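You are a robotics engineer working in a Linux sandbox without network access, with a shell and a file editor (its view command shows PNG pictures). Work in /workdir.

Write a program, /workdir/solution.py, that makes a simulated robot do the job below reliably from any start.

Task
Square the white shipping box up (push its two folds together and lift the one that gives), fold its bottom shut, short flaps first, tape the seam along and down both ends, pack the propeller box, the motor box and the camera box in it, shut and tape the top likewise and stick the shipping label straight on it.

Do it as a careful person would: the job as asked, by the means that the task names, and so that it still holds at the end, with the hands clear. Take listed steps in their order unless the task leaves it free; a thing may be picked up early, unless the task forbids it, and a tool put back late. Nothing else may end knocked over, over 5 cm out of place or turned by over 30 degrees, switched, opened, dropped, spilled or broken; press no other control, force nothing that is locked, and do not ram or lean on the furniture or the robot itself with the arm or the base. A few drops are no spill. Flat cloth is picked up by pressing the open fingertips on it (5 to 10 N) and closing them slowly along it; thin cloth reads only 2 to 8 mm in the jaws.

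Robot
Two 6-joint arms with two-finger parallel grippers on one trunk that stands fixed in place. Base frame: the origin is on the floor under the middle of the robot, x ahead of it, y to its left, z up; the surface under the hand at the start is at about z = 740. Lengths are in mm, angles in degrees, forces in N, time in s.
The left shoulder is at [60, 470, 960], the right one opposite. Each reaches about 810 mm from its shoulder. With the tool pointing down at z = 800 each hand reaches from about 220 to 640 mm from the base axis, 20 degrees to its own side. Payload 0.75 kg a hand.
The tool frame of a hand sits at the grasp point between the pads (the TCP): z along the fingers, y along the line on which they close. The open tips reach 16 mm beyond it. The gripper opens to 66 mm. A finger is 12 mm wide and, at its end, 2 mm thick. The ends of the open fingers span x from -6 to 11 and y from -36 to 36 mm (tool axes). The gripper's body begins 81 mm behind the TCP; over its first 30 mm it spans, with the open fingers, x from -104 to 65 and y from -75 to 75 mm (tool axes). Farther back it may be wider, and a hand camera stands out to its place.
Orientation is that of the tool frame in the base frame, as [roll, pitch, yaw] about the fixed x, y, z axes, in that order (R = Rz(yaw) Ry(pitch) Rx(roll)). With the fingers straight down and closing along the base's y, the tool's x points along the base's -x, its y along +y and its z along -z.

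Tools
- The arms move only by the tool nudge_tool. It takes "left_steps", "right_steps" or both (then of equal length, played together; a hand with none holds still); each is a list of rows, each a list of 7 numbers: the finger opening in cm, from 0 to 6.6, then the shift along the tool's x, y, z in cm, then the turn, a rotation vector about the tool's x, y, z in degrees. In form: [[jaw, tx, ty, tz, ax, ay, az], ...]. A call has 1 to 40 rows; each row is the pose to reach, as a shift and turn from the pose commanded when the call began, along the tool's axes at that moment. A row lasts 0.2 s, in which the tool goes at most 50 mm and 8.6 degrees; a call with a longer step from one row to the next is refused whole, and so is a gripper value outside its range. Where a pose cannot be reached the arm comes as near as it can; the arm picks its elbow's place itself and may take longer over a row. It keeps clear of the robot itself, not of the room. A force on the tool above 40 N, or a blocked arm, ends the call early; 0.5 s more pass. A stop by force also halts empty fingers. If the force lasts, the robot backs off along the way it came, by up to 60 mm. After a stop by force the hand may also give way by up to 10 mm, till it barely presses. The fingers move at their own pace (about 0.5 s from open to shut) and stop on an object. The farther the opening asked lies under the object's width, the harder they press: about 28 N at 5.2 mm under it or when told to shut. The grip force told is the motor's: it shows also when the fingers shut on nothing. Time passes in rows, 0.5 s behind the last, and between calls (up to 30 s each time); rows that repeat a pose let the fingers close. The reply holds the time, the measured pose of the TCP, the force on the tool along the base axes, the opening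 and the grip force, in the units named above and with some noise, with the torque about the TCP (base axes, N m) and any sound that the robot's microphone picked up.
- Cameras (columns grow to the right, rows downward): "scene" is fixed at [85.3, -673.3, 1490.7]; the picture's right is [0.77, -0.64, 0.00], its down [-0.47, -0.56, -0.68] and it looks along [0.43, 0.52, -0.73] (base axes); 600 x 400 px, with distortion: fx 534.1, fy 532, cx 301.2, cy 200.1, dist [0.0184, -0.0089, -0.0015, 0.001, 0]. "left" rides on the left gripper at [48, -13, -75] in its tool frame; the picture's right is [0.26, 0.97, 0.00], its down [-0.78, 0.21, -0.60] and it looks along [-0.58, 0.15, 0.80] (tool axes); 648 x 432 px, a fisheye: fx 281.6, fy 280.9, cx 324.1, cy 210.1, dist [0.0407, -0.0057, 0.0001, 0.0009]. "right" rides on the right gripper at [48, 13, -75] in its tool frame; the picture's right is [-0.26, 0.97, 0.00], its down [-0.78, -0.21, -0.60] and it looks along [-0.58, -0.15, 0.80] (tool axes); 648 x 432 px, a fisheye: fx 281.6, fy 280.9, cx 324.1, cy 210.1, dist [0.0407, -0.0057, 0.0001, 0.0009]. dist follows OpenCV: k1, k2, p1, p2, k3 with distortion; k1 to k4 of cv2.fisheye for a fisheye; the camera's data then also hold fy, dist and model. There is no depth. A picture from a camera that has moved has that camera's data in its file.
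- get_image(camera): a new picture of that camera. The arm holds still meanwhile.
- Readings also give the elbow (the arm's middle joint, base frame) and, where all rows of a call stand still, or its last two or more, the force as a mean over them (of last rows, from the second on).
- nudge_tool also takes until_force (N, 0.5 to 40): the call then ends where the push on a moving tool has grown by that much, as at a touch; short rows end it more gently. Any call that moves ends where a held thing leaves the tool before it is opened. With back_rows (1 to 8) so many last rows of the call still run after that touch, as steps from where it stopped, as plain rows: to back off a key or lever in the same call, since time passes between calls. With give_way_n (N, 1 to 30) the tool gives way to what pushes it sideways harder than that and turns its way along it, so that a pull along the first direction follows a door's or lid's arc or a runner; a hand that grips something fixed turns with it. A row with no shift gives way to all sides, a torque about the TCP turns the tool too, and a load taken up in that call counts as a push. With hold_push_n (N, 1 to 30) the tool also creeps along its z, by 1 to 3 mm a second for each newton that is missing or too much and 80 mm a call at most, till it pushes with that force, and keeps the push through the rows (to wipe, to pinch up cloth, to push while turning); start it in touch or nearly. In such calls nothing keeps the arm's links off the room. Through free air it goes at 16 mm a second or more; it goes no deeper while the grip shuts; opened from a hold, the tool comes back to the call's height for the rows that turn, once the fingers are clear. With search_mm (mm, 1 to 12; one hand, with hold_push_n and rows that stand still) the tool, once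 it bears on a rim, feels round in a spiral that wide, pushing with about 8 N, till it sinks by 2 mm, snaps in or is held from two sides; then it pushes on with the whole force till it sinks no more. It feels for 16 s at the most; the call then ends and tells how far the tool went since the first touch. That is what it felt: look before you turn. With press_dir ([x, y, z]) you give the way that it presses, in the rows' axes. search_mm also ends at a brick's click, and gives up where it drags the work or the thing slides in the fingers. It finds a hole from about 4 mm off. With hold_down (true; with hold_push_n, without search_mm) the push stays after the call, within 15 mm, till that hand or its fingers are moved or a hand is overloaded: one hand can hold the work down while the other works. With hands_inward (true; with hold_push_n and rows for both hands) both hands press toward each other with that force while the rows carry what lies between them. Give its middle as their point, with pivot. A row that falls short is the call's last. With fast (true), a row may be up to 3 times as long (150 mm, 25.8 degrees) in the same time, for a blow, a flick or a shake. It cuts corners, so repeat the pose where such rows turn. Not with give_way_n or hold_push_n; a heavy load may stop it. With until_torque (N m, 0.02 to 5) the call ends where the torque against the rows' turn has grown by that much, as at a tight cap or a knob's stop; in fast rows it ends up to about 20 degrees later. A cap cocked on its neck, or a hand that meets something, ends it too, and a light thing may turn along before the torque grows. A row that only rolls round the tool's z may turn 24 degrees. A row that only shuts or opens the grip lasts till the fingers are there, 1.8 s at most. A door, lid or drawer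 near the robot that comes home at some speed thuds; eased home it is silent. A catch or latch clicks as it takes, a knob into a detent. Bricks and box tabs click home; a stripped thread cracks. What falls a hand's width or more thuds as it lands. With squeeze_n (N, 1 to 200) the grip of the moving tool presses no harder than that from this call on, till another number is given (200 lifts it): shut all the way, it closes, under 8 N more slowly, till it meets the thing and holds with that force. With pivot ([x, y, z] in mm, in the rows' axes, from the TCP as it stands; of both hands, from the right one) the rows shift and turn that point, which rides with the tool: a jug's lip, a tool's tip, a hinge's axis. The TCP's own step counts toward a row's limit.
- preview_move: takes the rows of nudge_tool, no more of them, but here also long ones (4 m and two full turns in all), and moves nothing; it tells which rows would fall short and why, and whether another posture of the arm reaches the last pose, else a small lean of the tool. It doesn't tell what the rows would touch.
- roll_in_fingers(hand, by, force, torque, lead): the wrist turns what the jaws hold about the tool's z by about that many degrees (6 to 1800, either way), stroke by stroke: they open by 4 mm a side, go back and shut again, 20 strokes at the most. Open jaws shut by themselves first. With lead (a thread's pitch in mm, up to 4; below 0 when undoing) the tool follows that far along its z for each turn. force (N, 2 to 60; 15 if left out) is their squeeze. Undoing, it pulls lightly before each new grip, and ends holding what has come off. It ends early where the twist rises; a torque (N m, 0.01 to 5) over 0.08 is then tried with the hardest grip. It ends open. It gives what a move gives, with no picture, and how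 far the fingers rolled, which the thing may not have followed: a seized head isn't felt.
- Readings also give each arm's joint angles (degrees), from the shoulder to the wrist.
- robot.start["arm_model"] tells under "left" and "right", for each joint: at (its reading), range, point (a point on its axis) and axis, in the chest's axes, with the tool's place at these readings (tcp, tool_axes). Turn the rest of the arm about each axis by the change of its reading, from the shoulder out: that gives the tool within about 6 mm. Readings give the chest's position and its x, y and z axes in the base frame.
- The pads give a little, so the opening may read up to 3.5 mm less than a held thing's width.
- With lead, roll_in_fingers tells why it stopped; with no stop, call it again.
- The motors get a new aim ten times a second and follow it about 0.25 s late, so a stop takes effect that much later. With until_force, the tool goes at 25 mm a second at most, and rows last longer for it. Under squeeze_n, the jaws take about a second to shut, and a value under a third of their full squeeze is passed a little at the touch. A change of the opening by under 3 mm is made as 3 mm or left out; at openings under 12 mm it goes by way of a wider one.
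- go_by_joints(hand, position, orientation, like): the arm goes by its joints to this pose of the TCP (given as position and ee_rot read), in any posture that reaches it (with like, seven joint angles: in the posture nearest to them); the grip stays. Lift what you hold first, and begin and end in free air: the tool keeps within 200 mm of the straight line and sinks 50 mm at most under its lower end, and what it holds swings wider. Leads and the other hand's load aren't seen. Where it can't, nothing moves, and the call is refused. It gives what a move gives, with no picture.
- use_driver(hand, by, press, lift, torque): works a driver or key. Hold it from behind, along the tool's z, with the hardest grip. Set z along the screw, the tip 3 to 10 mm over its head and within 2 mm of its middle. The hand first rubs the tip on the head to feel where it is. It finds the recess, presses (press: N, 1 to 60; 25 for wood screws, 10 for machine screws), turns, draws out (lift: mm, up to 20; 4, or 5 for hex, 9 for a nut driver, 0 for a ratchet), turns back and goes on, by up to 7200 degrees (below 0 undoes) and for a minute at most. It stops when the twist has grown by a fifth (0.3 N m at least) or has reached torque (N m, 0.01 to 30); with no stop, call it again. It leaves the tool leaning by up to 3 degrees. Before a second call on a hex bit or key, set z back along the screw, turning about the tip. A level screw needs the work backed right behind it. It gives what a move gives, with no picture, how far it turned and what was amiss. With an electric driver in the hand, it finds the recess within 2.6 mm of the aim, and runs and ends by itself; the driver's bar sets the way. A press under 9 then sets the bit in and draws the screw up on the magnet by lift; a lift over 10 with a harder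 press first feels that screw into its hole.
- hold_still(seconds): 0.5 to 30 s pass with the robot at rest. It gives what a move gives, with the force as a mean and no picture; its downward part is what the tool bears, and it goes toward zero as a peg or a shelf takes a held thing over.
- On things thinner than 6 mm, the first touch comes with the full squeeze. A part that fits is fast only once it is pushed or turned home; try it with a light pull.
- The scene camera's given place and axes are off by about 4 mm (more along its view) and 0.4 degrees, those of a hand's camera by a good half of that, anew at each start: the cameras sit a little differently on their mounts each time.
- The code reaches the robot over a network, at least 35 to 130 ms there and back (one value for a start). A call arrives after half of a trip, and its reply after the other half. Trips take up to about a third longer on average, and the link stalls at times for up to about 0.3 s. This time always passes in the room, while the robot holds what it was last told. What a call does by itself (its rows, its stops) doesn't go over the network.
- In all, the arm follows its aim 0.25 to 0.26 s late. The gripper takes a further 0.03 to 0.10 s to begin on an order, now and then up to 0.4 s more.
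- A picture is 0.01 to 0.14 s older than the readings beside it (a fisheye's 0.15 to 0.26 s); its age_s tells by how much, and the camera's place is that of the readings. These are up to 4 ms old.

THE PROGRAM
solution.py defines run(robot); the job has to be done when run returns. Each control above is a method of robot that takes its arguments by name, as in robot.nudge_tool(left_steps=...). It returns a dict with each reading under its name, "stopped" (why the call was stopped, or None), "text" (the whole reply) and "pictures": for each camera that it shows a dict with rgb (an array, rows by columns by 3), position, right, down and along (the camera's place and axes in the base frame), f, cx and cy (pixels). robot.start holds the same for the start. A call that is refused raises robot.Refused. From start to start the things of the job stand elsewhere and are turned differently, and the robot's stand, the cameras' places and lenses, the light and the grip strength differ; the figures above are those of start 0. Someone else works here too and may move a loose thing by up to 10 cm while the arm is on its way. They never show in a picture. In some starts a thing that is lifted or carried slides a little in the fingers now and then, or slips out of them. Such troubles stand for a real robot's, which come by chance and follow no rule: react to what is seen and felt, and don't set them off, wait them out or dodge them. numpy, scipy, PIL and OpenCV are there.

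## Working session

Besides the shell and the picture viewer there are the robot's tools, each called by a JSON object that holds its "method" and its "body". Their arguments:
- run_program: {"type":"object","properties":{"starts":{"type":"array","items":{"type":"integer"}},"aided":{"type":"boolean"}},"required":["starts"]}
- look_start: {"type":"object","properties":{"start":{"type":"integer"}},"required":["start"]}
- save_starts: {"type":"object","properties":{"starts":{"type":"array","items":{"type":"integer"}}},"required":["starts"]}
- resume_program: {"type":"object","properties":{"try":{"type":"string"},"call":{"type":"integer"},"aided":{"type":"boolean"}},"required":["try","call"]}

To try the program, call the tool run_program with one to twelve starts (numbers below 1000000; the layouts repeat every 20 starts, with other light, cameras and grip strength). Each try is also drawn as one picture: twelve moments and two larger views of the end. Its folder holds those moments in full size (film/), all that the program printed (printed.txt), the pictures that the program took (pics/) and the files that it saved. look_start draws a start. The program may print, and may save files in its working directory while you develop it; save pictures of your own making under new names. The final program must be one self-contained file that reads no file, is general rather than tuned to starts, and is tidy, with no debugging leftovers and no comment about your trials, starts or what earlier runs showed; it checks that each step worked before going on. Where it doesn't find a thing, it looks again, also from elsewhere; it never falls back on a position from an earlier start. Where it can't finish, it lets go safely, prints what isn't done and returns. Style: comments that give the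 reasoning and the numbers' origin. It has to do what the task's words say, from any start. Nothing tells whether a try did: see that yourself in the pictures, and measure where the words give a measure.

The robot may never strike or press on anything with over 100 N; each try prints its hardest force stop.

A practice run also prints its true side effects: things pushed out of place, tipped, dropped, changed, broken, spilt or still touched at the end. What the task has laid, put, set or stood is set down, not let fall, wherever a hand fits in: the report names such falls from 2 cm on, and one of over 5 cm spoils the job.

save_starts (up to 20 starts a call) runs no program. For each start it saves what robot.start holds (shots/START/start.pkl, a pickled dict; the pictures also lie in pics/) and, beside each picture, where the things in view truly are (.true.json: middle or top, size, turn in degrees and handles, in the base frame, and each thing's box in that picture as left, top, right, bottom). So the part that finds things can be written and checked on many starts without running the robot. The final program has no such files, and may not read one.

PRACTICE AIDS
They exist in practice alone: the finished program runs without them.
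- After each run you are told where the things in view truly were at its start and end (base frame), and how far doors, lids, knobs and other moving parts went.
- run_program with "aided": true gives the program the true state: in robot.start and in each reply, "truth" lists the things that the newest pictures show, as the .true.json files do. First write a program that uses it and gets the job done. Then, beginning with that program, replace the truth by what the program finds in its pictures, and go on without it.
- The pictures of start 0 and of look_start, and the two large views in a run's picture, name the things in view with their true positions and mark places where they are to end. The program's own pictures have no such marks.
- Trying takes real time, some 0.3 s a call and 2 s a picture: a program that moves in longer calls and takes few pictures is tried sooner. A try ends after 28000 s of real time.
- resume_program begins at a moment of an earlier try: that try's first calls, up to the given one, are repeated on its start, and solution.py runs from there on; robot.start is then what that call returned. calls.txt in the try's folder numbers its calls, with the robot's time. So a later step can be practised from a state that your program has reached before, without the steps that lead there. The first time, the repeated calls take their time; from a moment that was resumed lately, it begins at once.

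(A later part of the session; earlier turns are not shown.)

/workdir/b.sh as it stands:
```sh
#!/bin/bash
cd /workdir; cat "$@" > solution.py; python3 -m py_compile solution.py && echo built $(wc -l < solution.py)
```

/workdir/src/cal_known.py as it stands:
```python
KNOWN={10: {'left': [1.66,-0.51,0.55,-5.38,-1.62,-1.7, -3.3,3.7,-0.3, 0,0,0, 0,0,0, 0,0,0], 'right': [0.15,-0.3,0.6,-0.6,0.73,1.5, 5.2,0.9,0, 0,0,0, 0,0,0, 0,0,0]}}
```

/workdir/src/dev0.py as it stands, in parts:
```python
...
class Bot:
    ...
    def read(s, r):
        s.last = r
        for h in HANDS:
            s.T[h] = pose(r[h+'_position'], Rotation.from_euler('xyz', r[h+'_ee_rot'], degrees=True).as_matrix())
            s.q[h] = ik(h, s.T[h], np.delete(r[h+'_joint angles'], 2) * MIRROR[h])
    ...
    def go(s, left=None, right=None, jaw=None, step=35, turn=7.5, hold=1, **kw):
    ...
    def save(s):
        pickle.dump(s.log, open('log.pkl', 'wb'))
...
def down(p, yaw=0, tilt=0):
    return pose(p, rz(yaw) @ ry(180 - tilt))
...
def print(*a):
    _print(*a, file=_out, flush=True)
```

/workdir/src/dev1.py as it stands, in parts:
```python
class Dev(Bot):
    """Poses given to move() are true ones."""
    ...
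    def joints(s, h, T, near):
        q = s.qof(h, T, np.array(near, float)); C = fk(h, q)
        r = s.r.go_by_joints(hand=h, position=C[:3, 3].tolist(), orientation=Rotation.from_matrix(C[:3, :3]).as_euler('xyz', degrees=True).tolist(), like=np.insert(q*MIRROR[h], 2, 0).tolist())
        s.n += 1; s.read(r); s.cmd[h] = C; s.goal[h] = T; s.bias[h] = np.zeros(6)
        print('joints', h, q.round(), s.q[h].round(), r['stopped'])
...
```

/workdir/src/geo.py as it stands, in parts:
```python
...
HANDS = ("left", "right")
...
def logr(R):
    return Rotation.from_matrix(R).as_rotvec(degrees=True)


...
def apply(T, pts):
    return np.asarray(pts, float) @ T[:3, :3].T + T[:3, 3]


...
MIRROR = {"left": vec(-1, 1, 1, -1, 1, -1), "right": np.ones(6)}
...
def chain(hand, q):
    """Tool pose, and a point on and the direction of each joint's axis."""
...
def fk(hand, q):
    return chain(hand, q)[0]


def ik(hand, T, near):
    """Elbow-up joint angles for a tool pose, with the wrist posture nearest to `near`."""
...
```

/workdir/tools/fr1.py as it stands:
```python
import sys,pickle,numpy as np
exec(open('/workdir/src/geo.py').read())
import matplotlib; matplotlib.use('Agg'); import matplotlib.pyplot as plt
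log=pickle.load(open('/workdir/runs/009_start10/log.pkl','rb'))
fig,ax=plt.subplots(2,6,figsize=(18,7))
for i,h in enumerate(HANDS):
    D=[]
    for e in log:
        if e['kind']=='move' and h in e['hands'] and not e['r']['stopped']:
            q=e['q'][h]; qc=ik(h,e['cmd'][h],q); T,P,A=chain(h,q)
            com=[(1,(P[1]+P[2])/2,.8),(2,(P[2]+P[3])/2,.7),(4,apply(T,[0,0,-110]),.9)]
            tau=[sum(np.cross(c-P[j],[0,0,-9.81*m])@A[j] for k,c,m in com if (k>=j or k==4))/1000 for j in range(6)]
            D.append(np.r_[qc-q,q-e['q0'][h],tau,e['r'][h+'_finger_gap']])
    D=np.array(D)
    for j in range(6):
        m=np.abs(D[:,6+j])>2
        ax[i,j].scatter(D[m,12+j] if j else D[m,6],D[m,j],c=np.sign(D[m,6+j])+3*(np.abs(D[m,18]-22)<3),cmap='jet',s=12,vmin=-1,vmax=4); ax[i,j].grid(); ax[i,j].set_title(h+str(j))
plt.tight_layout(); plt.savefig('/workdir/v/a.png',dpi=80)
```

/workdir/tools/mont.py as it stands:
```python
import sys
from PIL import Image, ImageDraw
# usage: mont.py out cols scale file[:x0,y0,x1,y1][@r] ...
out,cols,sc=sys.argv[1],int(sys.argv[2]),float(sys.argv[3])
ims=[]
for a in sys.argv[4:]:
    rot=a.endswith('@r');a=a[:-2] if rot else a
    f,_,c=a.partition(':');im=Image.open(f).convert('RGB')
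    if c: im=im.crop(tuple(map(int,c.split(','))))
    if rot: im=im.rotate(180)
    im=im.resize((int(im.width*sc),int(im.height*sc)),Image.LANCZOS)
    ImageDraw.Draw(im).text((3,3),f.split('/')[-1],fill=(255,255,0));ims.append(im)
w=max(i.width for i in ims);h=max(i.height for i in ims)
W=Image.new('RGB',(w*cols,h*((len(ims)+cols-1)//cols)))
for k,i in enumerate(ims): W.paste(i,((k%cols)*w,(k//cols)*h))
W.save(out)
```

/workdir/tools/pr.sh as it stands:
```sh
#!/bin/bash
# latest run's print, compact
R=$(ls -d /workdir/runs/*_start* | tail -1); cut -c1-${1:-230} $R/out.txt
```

View /workdir/v/a.png

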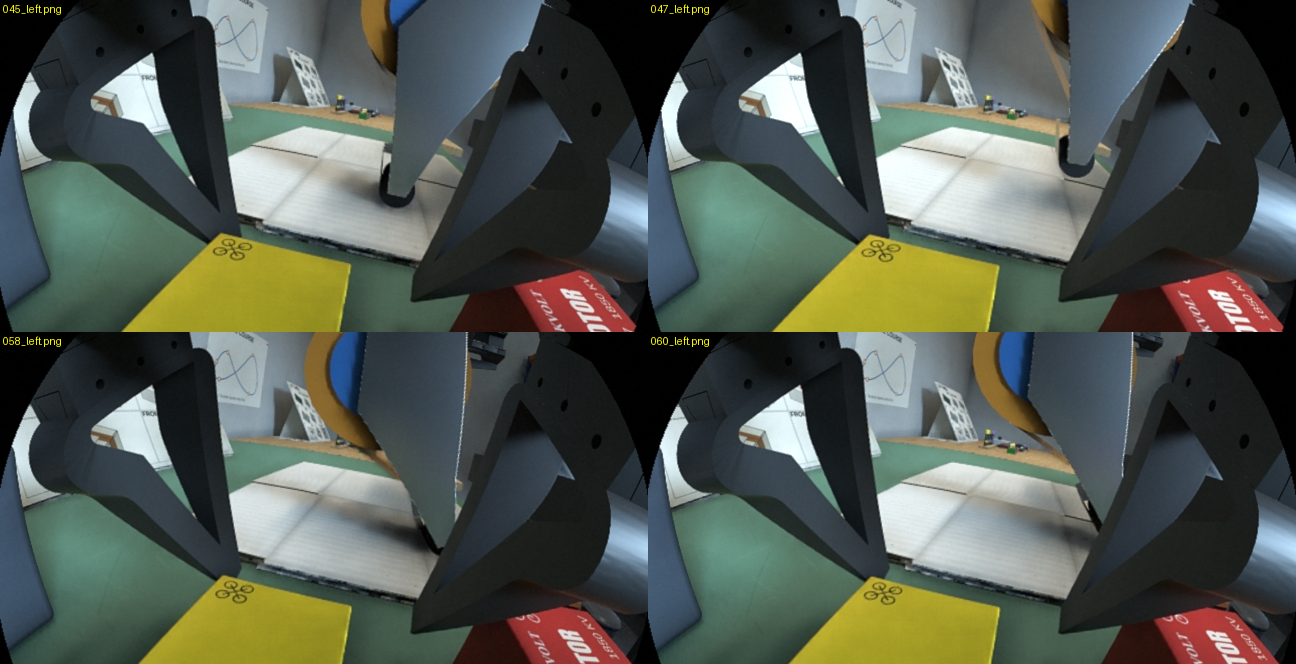

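```bash
cd /workdir && cat > tools/plot.py <<'E'
import cv2, numpy as np
COL=[(200,0,0),(0,0,220),(0,150,0),(0,150,220),(180,0,180),(0,0,0)]
def panel(series,title='',w=260,h=240,line=False):
    im=np.full((h,w,3),255,np.uint8); A=np.vstack([np.asarray(s,float).reshape(-1,2) for s in series]); lo,hi=A.min(0),A.max(0); d=np.maximum(hi-lo,1e-6)*0.06; lo,hi=lo-d,hi+d
    f=lambda p:(int((p[0]-lo[0])/(hi[0]-lo[0])*w),int(h-(p[1]-lo[1])/(hi[1]-lo[1])*h))
    for k in (0,1):
        st=10**np.floor(np.log10((hi[k]-lo[k])/2)); st*=2 if (hi[k]-lo[k])/st>8 else 1; st*=2.5 if (hi[k]-lo[k])/st>8 else 1
        for v in np.arange(np.ceil(lo[k]/st),hi[k]/st)*st:
            a,b=(f((v,lo[1])),f((v,hi[1]))) if k==0 else (f((lo[0],v)),f((hi[0],v)))
            cv2.line(im,a,b,(220,220,220) if abs(v)>1e-9 else (150,150,150)); cv2.putText(im,'%g'%round(v,4),(a[0]+1,a[1]-3),0,0.33,(60,60,60))
    for i,s in enumerate(series):
        P=[f(p) for p in np.asarray(s,float).reshape(-1,2)]
        for p in P: cv2.circle(im,p,2,COL[i%6],-1)
        if line:
            for a,b in zip(P,P[1:]): cv2.line(im,a,b,COL[i%6])
    cv2.putText(im,title,(w//3,12),0,0.4,(0,0,0)); cv2.rectangle(im,(0,0),(w-1,h-1),(0,0,0)); return im
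def show(ps,cols,out='/workdir/v/a.png'):
    ps=ps+[np.full_like(ps[0],255)]*(-len(ps)%cols)
    cv2.imwrite(out,np.vstack([np.hstack(ps[i:i+cols]) for i in range(0,len(ps),cols)]))
E
python3 - <<'E'
s=open('/workdir/tools/fr1.py').read()
s=s.replace("import matplotlib; matplotlib.use('Agg'); import matplotlib.pyplot as plt","from plot import *").replace("fig,ax=plt.subplots(2,6,figsize=(18,7))","ps=[]")
s=s[:s.index("        ax[i,j].sc")]+"""        x=D[:,12+j] if j else D[:,6]; g=np.abs(D[:,18]-22)<3; sg=D[:,6+j]>0
        ps.append(panel([np.c_[x,D[:,j]][m&(sg==a)&(g==b)] for b in (0,1) for a in (0,1)],h+str(j)))
show(ps,6)
"""
open('/workdir/tools/fr1.py','w').write(s)
E
python3 tools/fr1.py
```

```text
(no output)
```

View /workdir/v/a.png

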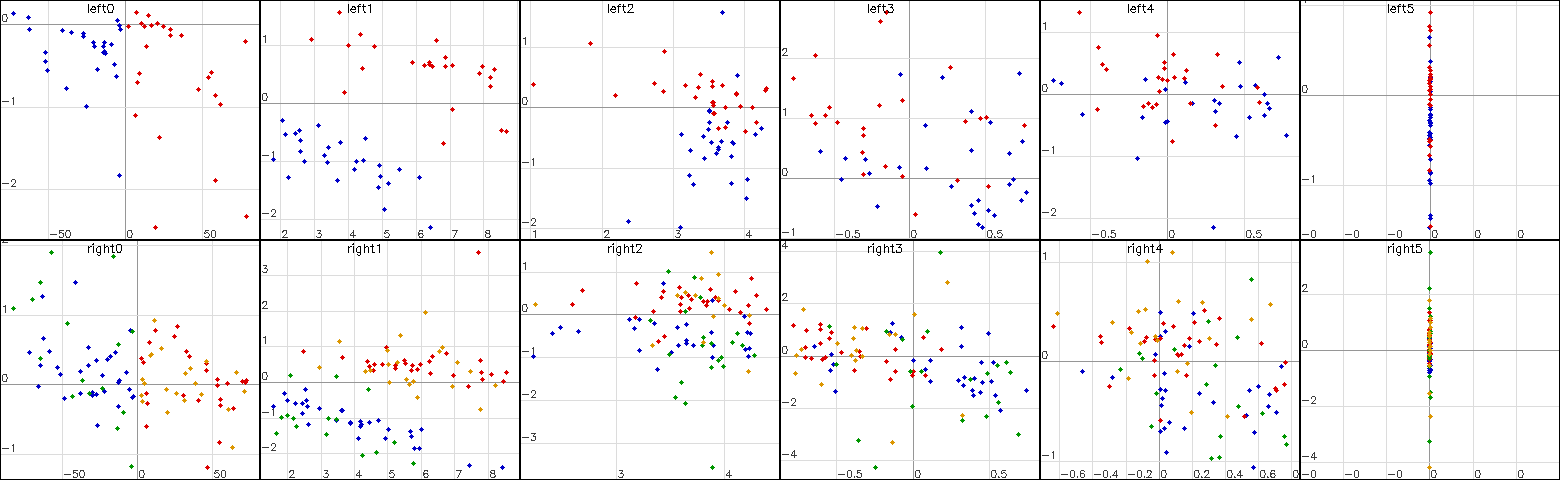

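```bash
cd /workdir && cat > src/e9.py <<'E'
def run(robot):
    b = Dev(robot, {h: [0]*18 for h in HANDS}); rng = np.random.default_rng(1)
    b.joints('left', down([330,300,1000]), [0,0,100,0,80,0]); b.joints('right', down([330,-300,1000]), [0,0,100,0,80,0])
    for k in range(110):
        C = {}
        for h in HANDS:
            q0 = ik(h, b.cmd[h], b.q[h]); sg = 1 if h == 'right' else -1
            while True:
                q = q0 + rng.choice([-1,1], 6) * rng.uniform(2, 6 if k%2 else 18, 6)
                T = fk(h, q); p = T[:3,3]
                if 250<p[0]<520 and 130 < -sg*p[1] < 600 and 930<p[2]<1150 and 20<q[4]<105 and abs(q[3])<110 and abs(q[5])<100 and 25<q[2]<150 and T[2,2]<-0.1 and -60<q[1]<60: break
            n = 12 if k%3 else 24
            C[h] = [fk(h, q0+(q-q0)*(i+1)/n) for i in range(n)]
        b.go(**C, hold=0, step=49, turn=8.5)
    b.save()
E
./b.sh src/geo.py src/dev0.py src/cal_known.py src/dev1.py src/e9.py
sed -i "s#log=pickle.load(open('/workdir/runs/009_start10/log.pkl','rb'))#log=pickle.load(open(sys.argv[1]+'/log.pkl','rb'))#; s/m=np.abs(D\[:,6+j\])>2/m=np.abs(D[:,6+j])>0.3/; s/for b in (0,1) for/for b in (0,) for/" tools/fr1.py
```

```text
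built 356
```

{"method": "run_program", "body": {"starts": [10,3]}}

```text
start 10: the program ran to its end; ended at 425 s after 112 calls; force stops 0; side effects: none; picture: runs/020_start10/film.png
truly, at the start (base frame, mm): white shipping box middle [383.0, -180.0, 742.0], turned -90.0 degrees; propeller box middle [393.0, 55.0, 755.0], turned -88.0 degrees; white shipping box inside top [338.0, -180.0, 818.0], turned -90.0 degrees; motor box middle [300.0, 5.0, 760.0], turned -86.0 degrees; camera box middle [284.0, 125.0, 757.0], turned -41.0 degrees; shipping label middle [515.0, 85.0, 815.0], turned -90.0 degrees; white shipping box back wall middle [383.0, -330.0, 751.0], turned to 178.0 degrees (shut 90.0, open 0.0); white shipping box back bottom flap middle [294.0, -330.0, 751.0], turned to 0.0 degrees (shut 90.0, open 0.0); white shipping box back top flap middle [472.0, -330.0, 751.0], turned to 0.0 degrees (shut 90.0, open 0.0); white shipping box left wall middle [383.0, -145.0, 748.0], turned to 2.0 degrees (shut 90.0, open 0.0); white shipping box front bottom flap middle [294.0, -180.0, 742.0], turned to 0.0 degrees (shut 90.0, open 0.0); white shipping box front top flap middle [472.0, -180.0, 742.0], turned to 0.0 degrees (shut 90.0, open 0.0); white shipping box left bottom flap middle [298.0, -145.0, 748.0], turned to 0.0 degrees (shut 90.0, open 0.0); white shipping box left top flap middle [468.0, -145.0, 748.0], turned to 0.0 degrees (shut 90.0, open 0.0); blue tape gun middle [419.0, -566.0, 769.0], turned 10.0 degrees; label feeder middle [541.0, 85.0, 777.0], turned -90.0 degrees
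truly, at the end (base frame, mm): white shipping box middle [383.0, -180.0, 742.0], turned -90.0 degrees; propeller box middle [393.0, 55.0, 755.0], turned -88.0 degrees; white shipping box inside top [338.0, -180.0, 818.0], turned -90.0 degrees; motor box middle [300.0, 5.0, 760.0], turned -86.0 degrees; camera box middle [284.0, 125.0, 757.0], turned -41.0 degrees; shipping label middle [515.0, 85.0, 815.0], turned -90.0 degrees; label feeder middle [541.0, 85.0, 777.0], turned -90.0 degrees; white shipping box back wall middle [383.0, -330.0, 751.0], turned to 178.0 degrees (shut 90.0, open 0.0); white shipping box back top flap middle [472.0, -330.0, 751.0], turned to 0.0 degrees (shut 90.0, open 0.0); white shipping box back bottom flap middle [294.0, -330.0, 751.0], turned to 0.0 degrees (shut 90.0, open 0.0); white shipping box front top flap middle [472.0, -180.0, 742.0], turned to 0.0 degrees (shut 90.0, open 0.0); white shipping box left wall middle [383.0, -145.0, 748.0], turned to 2.0 degrees (shut 90.0, open 0.0); blue tape gun middle [419.0, -566.0, 769.0], turned 10.0 degrees; white shipping box front bottom flap middle [294.0, -180.0, 742.0], turned to 0.0 degrees (shut 90.0, open 0.0); white shipping box left top flap middle [468.0, -145.0, 748.0], turned to 0.0 degrees (shut 90.0, open 0.0); white shipping box left bottom flap middle [298.0, -145.0, 748.0], turned to 0.0 degrees (shut 90.0, open 0.0)
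truly, parts that move: white shipping box back wall turns from 90 (shut) to 0 (open) degrees: 178 at the start, 178 to 178 on the way, 178 at the end; white shipping box back bottom flap turns from 90 (shut) to 0 (open) degrees: 0 at the start, 0 to 0 on the way, 0 at the end; white shipping box back top flap turns from 90 (shut) to 0 (open) degrees: 0 at the start, 0 to 0 on the way, 0 at the end; white shipping box left wall turns from 90 (shut) to 0 (open) degrees: 2 at the start, 2 to 2 on the way, 2 at the end; white shipping box front bottom flap turns from 90 (shut) to 0 (open) degrees: 0 at the start, 0 to 0 on the way, 0 at the end; white shipping box front top flap turns from 90 (shut) to 0 (open) degrees: 0 at the start, 0 to 0 on the way, 0 at the end; white shipping box left bottom flap turns from 90 (shut) to 0 (open) degrees: 0 at the start, 0 to 0 on the way, 0 at the end; white shipping box left top flap turns from 90 (shut) to 0 (open) degrees: 0 at the start, 0 to 0 on the way, 0 at the end

start 3: the program ran to its end; ended at 426 s after 112 calls; force stops 0; side effects: none; picture: runs/020_start3/film.png
truly, at the start (base frame, mm): white shipping box middle [305.0, -140.0, 742.0], turned -87.0 degrees; propeller box middle [365.0, 80.0, 755.0], turned -74.0 degrees; white shipping box inside top [261.0, -143.0, 818.0], turned -87.0 degrees; motor box middle [236.0, 114.0, 760.0], turned 98.0 degrees; camera box middle [264.0, 275.0, 757.0], turned 118.0 degrees; shipping label middle [487.0, 36.0, 815.0], turned -115.0 degrees; white shipping box back top flap middle [403.0, -285.0, 751.0], turned to 0.0 degrees (shut 90.0, open 0.0); white shipping box front top flap middle [394.0, -135.0, 742.0], turned to 0.0 degrees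 (shut 90.0, open 0.0); white shipping box left top flap middle [388.0, -100.0, 748.0], turned to 0.0 degrees (shut 90.0, open 0.0); white shipping box back wall middle [314.0, -290.0, 751.0], turned to 178.0 degrees (shut 90.0, open 0.0); white shipping box left wall middle [303.0, -105.0, 748.0], turned to 2.0 degrees (shut 90.0, open 0.0); white shipping box back bottom flap middle [225.0, -295.0, 751.0], turned to 0.0 degrees (shut 90.0, open 0.0); white shipping box front bottom flap middle [216.0, -146.0, 742.0], turned to 0.0 degrees (shut 90.0, open 0.0); white shipping box left bottom flap middle [218.0, -110.0, 748.0], turned to 0.0 degrees (shut 90.0, open 0.0); label feeder middle [511.0, 25.0, 777.0], turned -115.0 degrees; leaflet middle [723.0, -142.0, 873.0], turned -87.0 degrees
truly, at the end (base frame, mm): white shipping box middle [305.0, -140.0, 742.0], turned -87.0 degrees; propeller box middle [365.0, 80.0, 755.0], turned -74.0 degrees; white shipping box inside top [261.0, -143.0, 818.0], turned -87.0 degrees; motor box middle [236.0, 114.0, 760.0], turned 98.0 degrees; camera box middle [264.0, 275.0, 757.0], turned 118.0 degrees; shipping label middle [487.0, 36.0, 815.0], turned -115.0 degrees; label feeder middle [511.0, 25.0, 777.0], turned -115.0 degrees; white shipping box back top flap middle [403.0, -285.0, 751.0], turned to 0.0 degrees (shut 90.0, open 0.0); white shipping box back wall middle [314.0, -290.0, 751.0], turned to 178.0 degrees (shut 90.0, open 0.0); blue tape gun middle [435.0, -500.0, 769.0], turned 2.0 degrees; white shipping box left top flap middle [388.0, -100.0, 748.0], turned to 0.0 degrees (shut 90.0, open 0.0); white shipping box back bottom flap middle [225.0, -295.0, 751.0], turned to 0.0 degrees (shut 90.0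, open 0.0); white shipping box left wall middle [303.0, -105.0, 748.0], turned to 2.0 degrees (shut 90.0, open 0.0); white shipping box front top flap middle [394.0, -135.0, 742.0], turned to 0.0 degrees (shut 90.0, open 0.0); white shipping box left bottom flap middle [218.0, -110.0, 748.0], turned to 0.0 degrees (shut 90.0, open 0.0)
truly, parts that move: white shipping box back top flap turns from 90 (shut) to 0 (open) degrees: 0 at the start, 0 to 0 on the way, 0 at the end; white shipping box front top flap turns from 90 (shut) to 0 (open) degrees: 0 at the start, 0 to 0 on the way, 0 at the end; white shipping box left top flap turns from 90 (shut) to 0 (open) degrees: 0 at the start, 0 to 0 on the way, 0 at the end; white shipping box back wall turns from 90 (shut) to 0 (open) degrees: 178 at the start, 178 to 178 on the way, 178 at the end; white shipping box left wall turns from 90 (shut) to 0 (open) degrees: 2 at the start, 2 to 2 on the way, 2 at the end; white shipping box back bottom flap turns from 90 (shut) to 0 (open) degrees: 0 at the start, 0 to 0 on the way, 0 at the end; white shipping box front bottom flap turns from 90 (shut) to 0 (open) degrees: 0 at the start, 0 to 0 on the way, 0 at the end; white shipping box left bottom flap turns from 90 (shut) to 0 (open) degrees: 0 at the start, 0 to 0 on the way, 0 at the end
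```

```bash
cd /workdir && tools/pr.sh | head; python3 tools/fr1.py runs/020_start10; cp v/a.png v/b.png;  python3 tools/fr1.py runs/020_start3; python3 tools/mont.py v/a.png 1 1 v/b.png v/a.png
```

```text
joints left [-32.  -6. 109.   0.  77. -32.] [-33.  -4. 109.   0.  78. -33.] None
joints right [ 32.  -6. 109.   0.  77.  32.] [ 32.  -4. 108.  -0.  78.  32.] None
```

View /workdir/v/a.png

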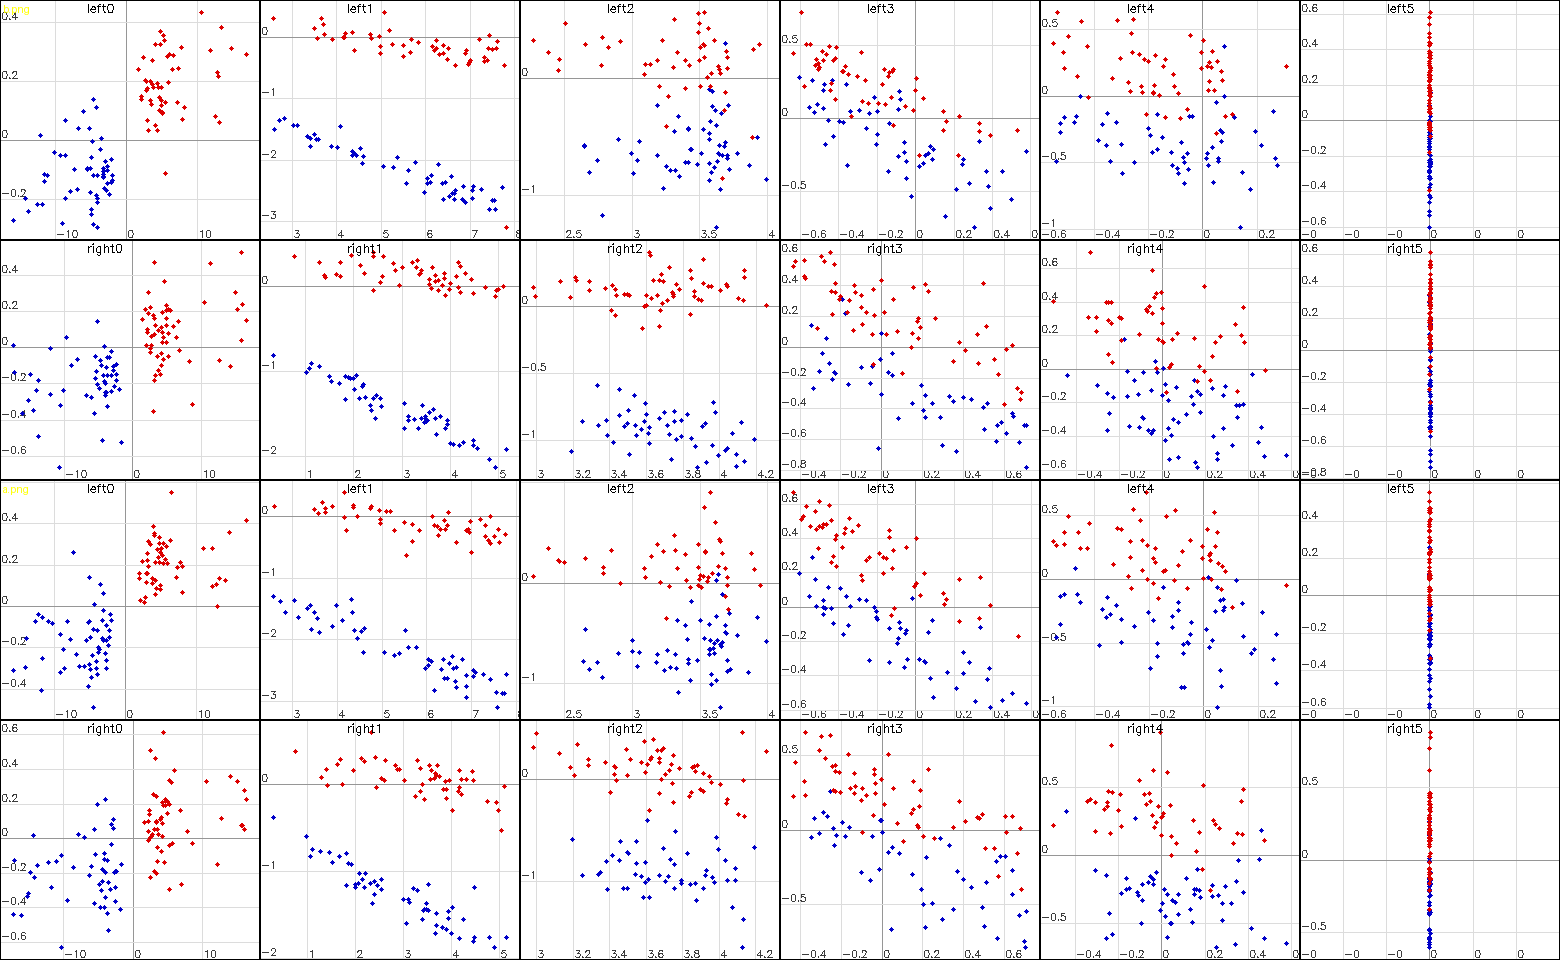

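```bash
cd /workdir && cat > tools/fr2.py <<'E'
import sys,pickle,numpy as np
exec(open('/workdir/src/geo.py').read())
np.set_printoptions(precision=3,suppress=True,linewidth=170)
def tau(h,q):
    T,P,A=chain(h,q)
    com=[(1,(P[1]+P[2])/2,.8),(2,(P[2]+P[3])/2,.7),(5,apply(T,[-12,0,-110]),.9)]
    return np.array([sum(np.cross(c-P[j],[0,0,-9.81*m])@A[j] for k,c,m in com if k>=j)/1000 for j in range(6)])
ALL=[]
for run in sys.argv[1:]:
  log=pickle.load(open(run+'/log.pkl','rb'))
  for h in HANDS:
    D=[]
    for k,e in enumerate(log):
        q=np.delete(e['r'][h+'_joint angles'],2)*MIRROR[h]; qc=ik(h,e['cmd'][h],q)
        Tm=e['T'][h]; F=fk(h,q)
        D.append(np.r_[qc-q,np.sign(q-e['q0'][h]),tau(h,q),e['q'][h]-q,Tm[:3,3]-F[:3,3],logr(Tm[:3,:3]@F[:3,:3].T),qc-e['q'][h],np.abs(q-e['q0'][h])/(12 if k%3 else 24),e['r'][h+'_force'],e['r'][h+'_moment'],q])
    D=np.array(D); ALL.append(D); print(run[-8:],h,'ik-read',D[:,18:24].mean(0),D[:,18:24].std(0),'fk',D[:,24:30].mean(0),D[:,24:30].std(0))
    out=[]
    for j in range(6):
        A=np.c_[D[:,6+j],D[:,6+j]*np.abs(D[:,12+j]),D[:,12+j]] if j else D[:,6:7]
        x=np.linalg.lstsq(A,D[:,j],rcond=None)[0]; out.append('%s r%.2f'%(x.round(2),(A@x-D[:,j]).std()))
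    print('   ',*out)
D=np.vstack(ALL)
for j in range(6):
    A=np.c_[D[:,6+j],D[:,6+j]*np.abs(D[:,12+j]),D[:,12+j],np.ones(len(D)),D[:,6+j]*D[:,36+j]]
    for y in (D[:,j],D[:,30+j]):
        x=np.linalg.lstsq(A,y,rcond=None)[0]; print(j,x,(A@x-y).std().round(3),end=' | ')
    print()
E
python3 tools/fr2.py runs/020_start10 runs/020_start3
```

```text
_start10 left ik-read [ 0.007 -0.018  0.038 -0.003 -0.06  -0.042] [0.035 0.041 0.062 0.042 0.052 0.045] fk [ 0.064 -0.003 -0.054 -0.029 -0.036  0.031] [0.204 0.227 0.255 0.047 0.046 0.055]
    [0.15] r0.10 [ 0.86  0.02 -0.2 ] r0.44 [ 0.85 -0.14 -0.06] r0.25 [ 0.17 -0.06 -0.54] r0.15 [ 0.25  0.15 -0.2 ] r0.20 [ 0.24 -0.89 -1.5 ] r0.17
_start10 right ik-read [ 0.01  -0.016  0.014 -0.018 -0.044  0.064] [0.046 0.042 0.044 0.048 0.053 0.06 ] fk [ 0.025  0.042 -0.006  0.019 -0.011 -0.027] [0.172 0.214 0.25  0.065 0.054 0.059]
    [0.14] r0.16 [ 0.57  0.08 -0.21] r0.12 [ 0.05  0.12 -0.1 ] r0.12 [ 0.21  0.02 -0.57] r0.15 [ 0.24 -0.04 -0.31] r0.15 [ 0.24 -0.18 -0.97] r0.23
0_start3 left ik-read [ 0.004 -0.012  0.018 -0.01  -0.051 -0.038] [0.037 0.043 0.054 0.046 0.05  0.047] fk [ 0.061 -0.068 -0.036 -0.035 -0.033  0.029] [0.201 0.238 0.28  0.054 0.056 0.054]
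    [0.19] r0.13 [ 0.57  0.09 -0.21] r0.16 [ 0.64 -0.07 -0.06] r0.24 [ 0.19  0.03 -0.54] r0.12 [ 0.29 -0.04 -0.19] r0.20 [ 0.21 -0.52 -1.89] r0.18
0_start3 right ik-read [-0.008 -0.01   0.013 -0.012 -0.058  0.046] [0.045 0.04  0.042 0.058 0.047 0.064] fk [ 0.102 -0.011 -0.014  0.013 -0.021 -0.031] [0.183 0.212 0.241 0.057 0.061 0.054]
    [0.16] r0.18 [ 0.41  0.09 -0.2 ] r0.14 [ 0.7  -0.06 -0.11] r0.19 [ 0.22 -0.03 -0.52] r0.16 [ 0.34 -0.23 -0.32] r0.19 [ 0.17  0.93 -0.49] r0.25
0 [ 0.13  -0.     0.    -0.006  0.068] 0.15 | 0 [ 0.125 -0.     0.    -0.009  0.076] 0.151 | 
1 [ 0.461  0.088 -0.197 -0.037  0.107] 0.262 | 1 [ 0.459  0.088 -0.196 -0.029  0.103] 0.261 | 
2 [ 0.294  0.032 -0.138  0.209  0.057] 0.236 | 2 [ 0.295  0.033 -0.137  0.182  0.058] 0.233 | 
3 [ 0.19  -0.015 -0.541 -0.003  0.021] 0.152 | 3 [ 0.197 -0.014 -0.53   0.007  0.01 ] 0.153 | 
4 [ 0.232 -0.072 -0.204 -0.093  0.113] 0.195 | 4 [ 0.228 -0.075 -0.191 -0.04   0.121] 0.199 | 
5 [ 0.202 -0.062 -1.194  0.005  0.021] 0.215 | 5 [ 0.195 -0.136 -0.911 -0.004  0.038] 0.213 | 
```

```bash
cd /workdir; ls; ls src tools
```

```text
__pycache__
b.sh
pics
runs
shots
solution.py
src
start0
tools
v
src:
cal_known.py
dev0.py
dev1.py
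e1.py
e2.py
e3.py
e4.py
e5.py
e6.py
e7.py
e8.py
e9.py
geo.py
gun0.py

tools:
an1.py
an2.py
an3.py
an4.py
an5.py
an6.py
an7.py
an8.py
an9.py
common.py
fr1.py
fr2.py
last.sh
mont.py
plot.py
pr.sh
tab.py
```

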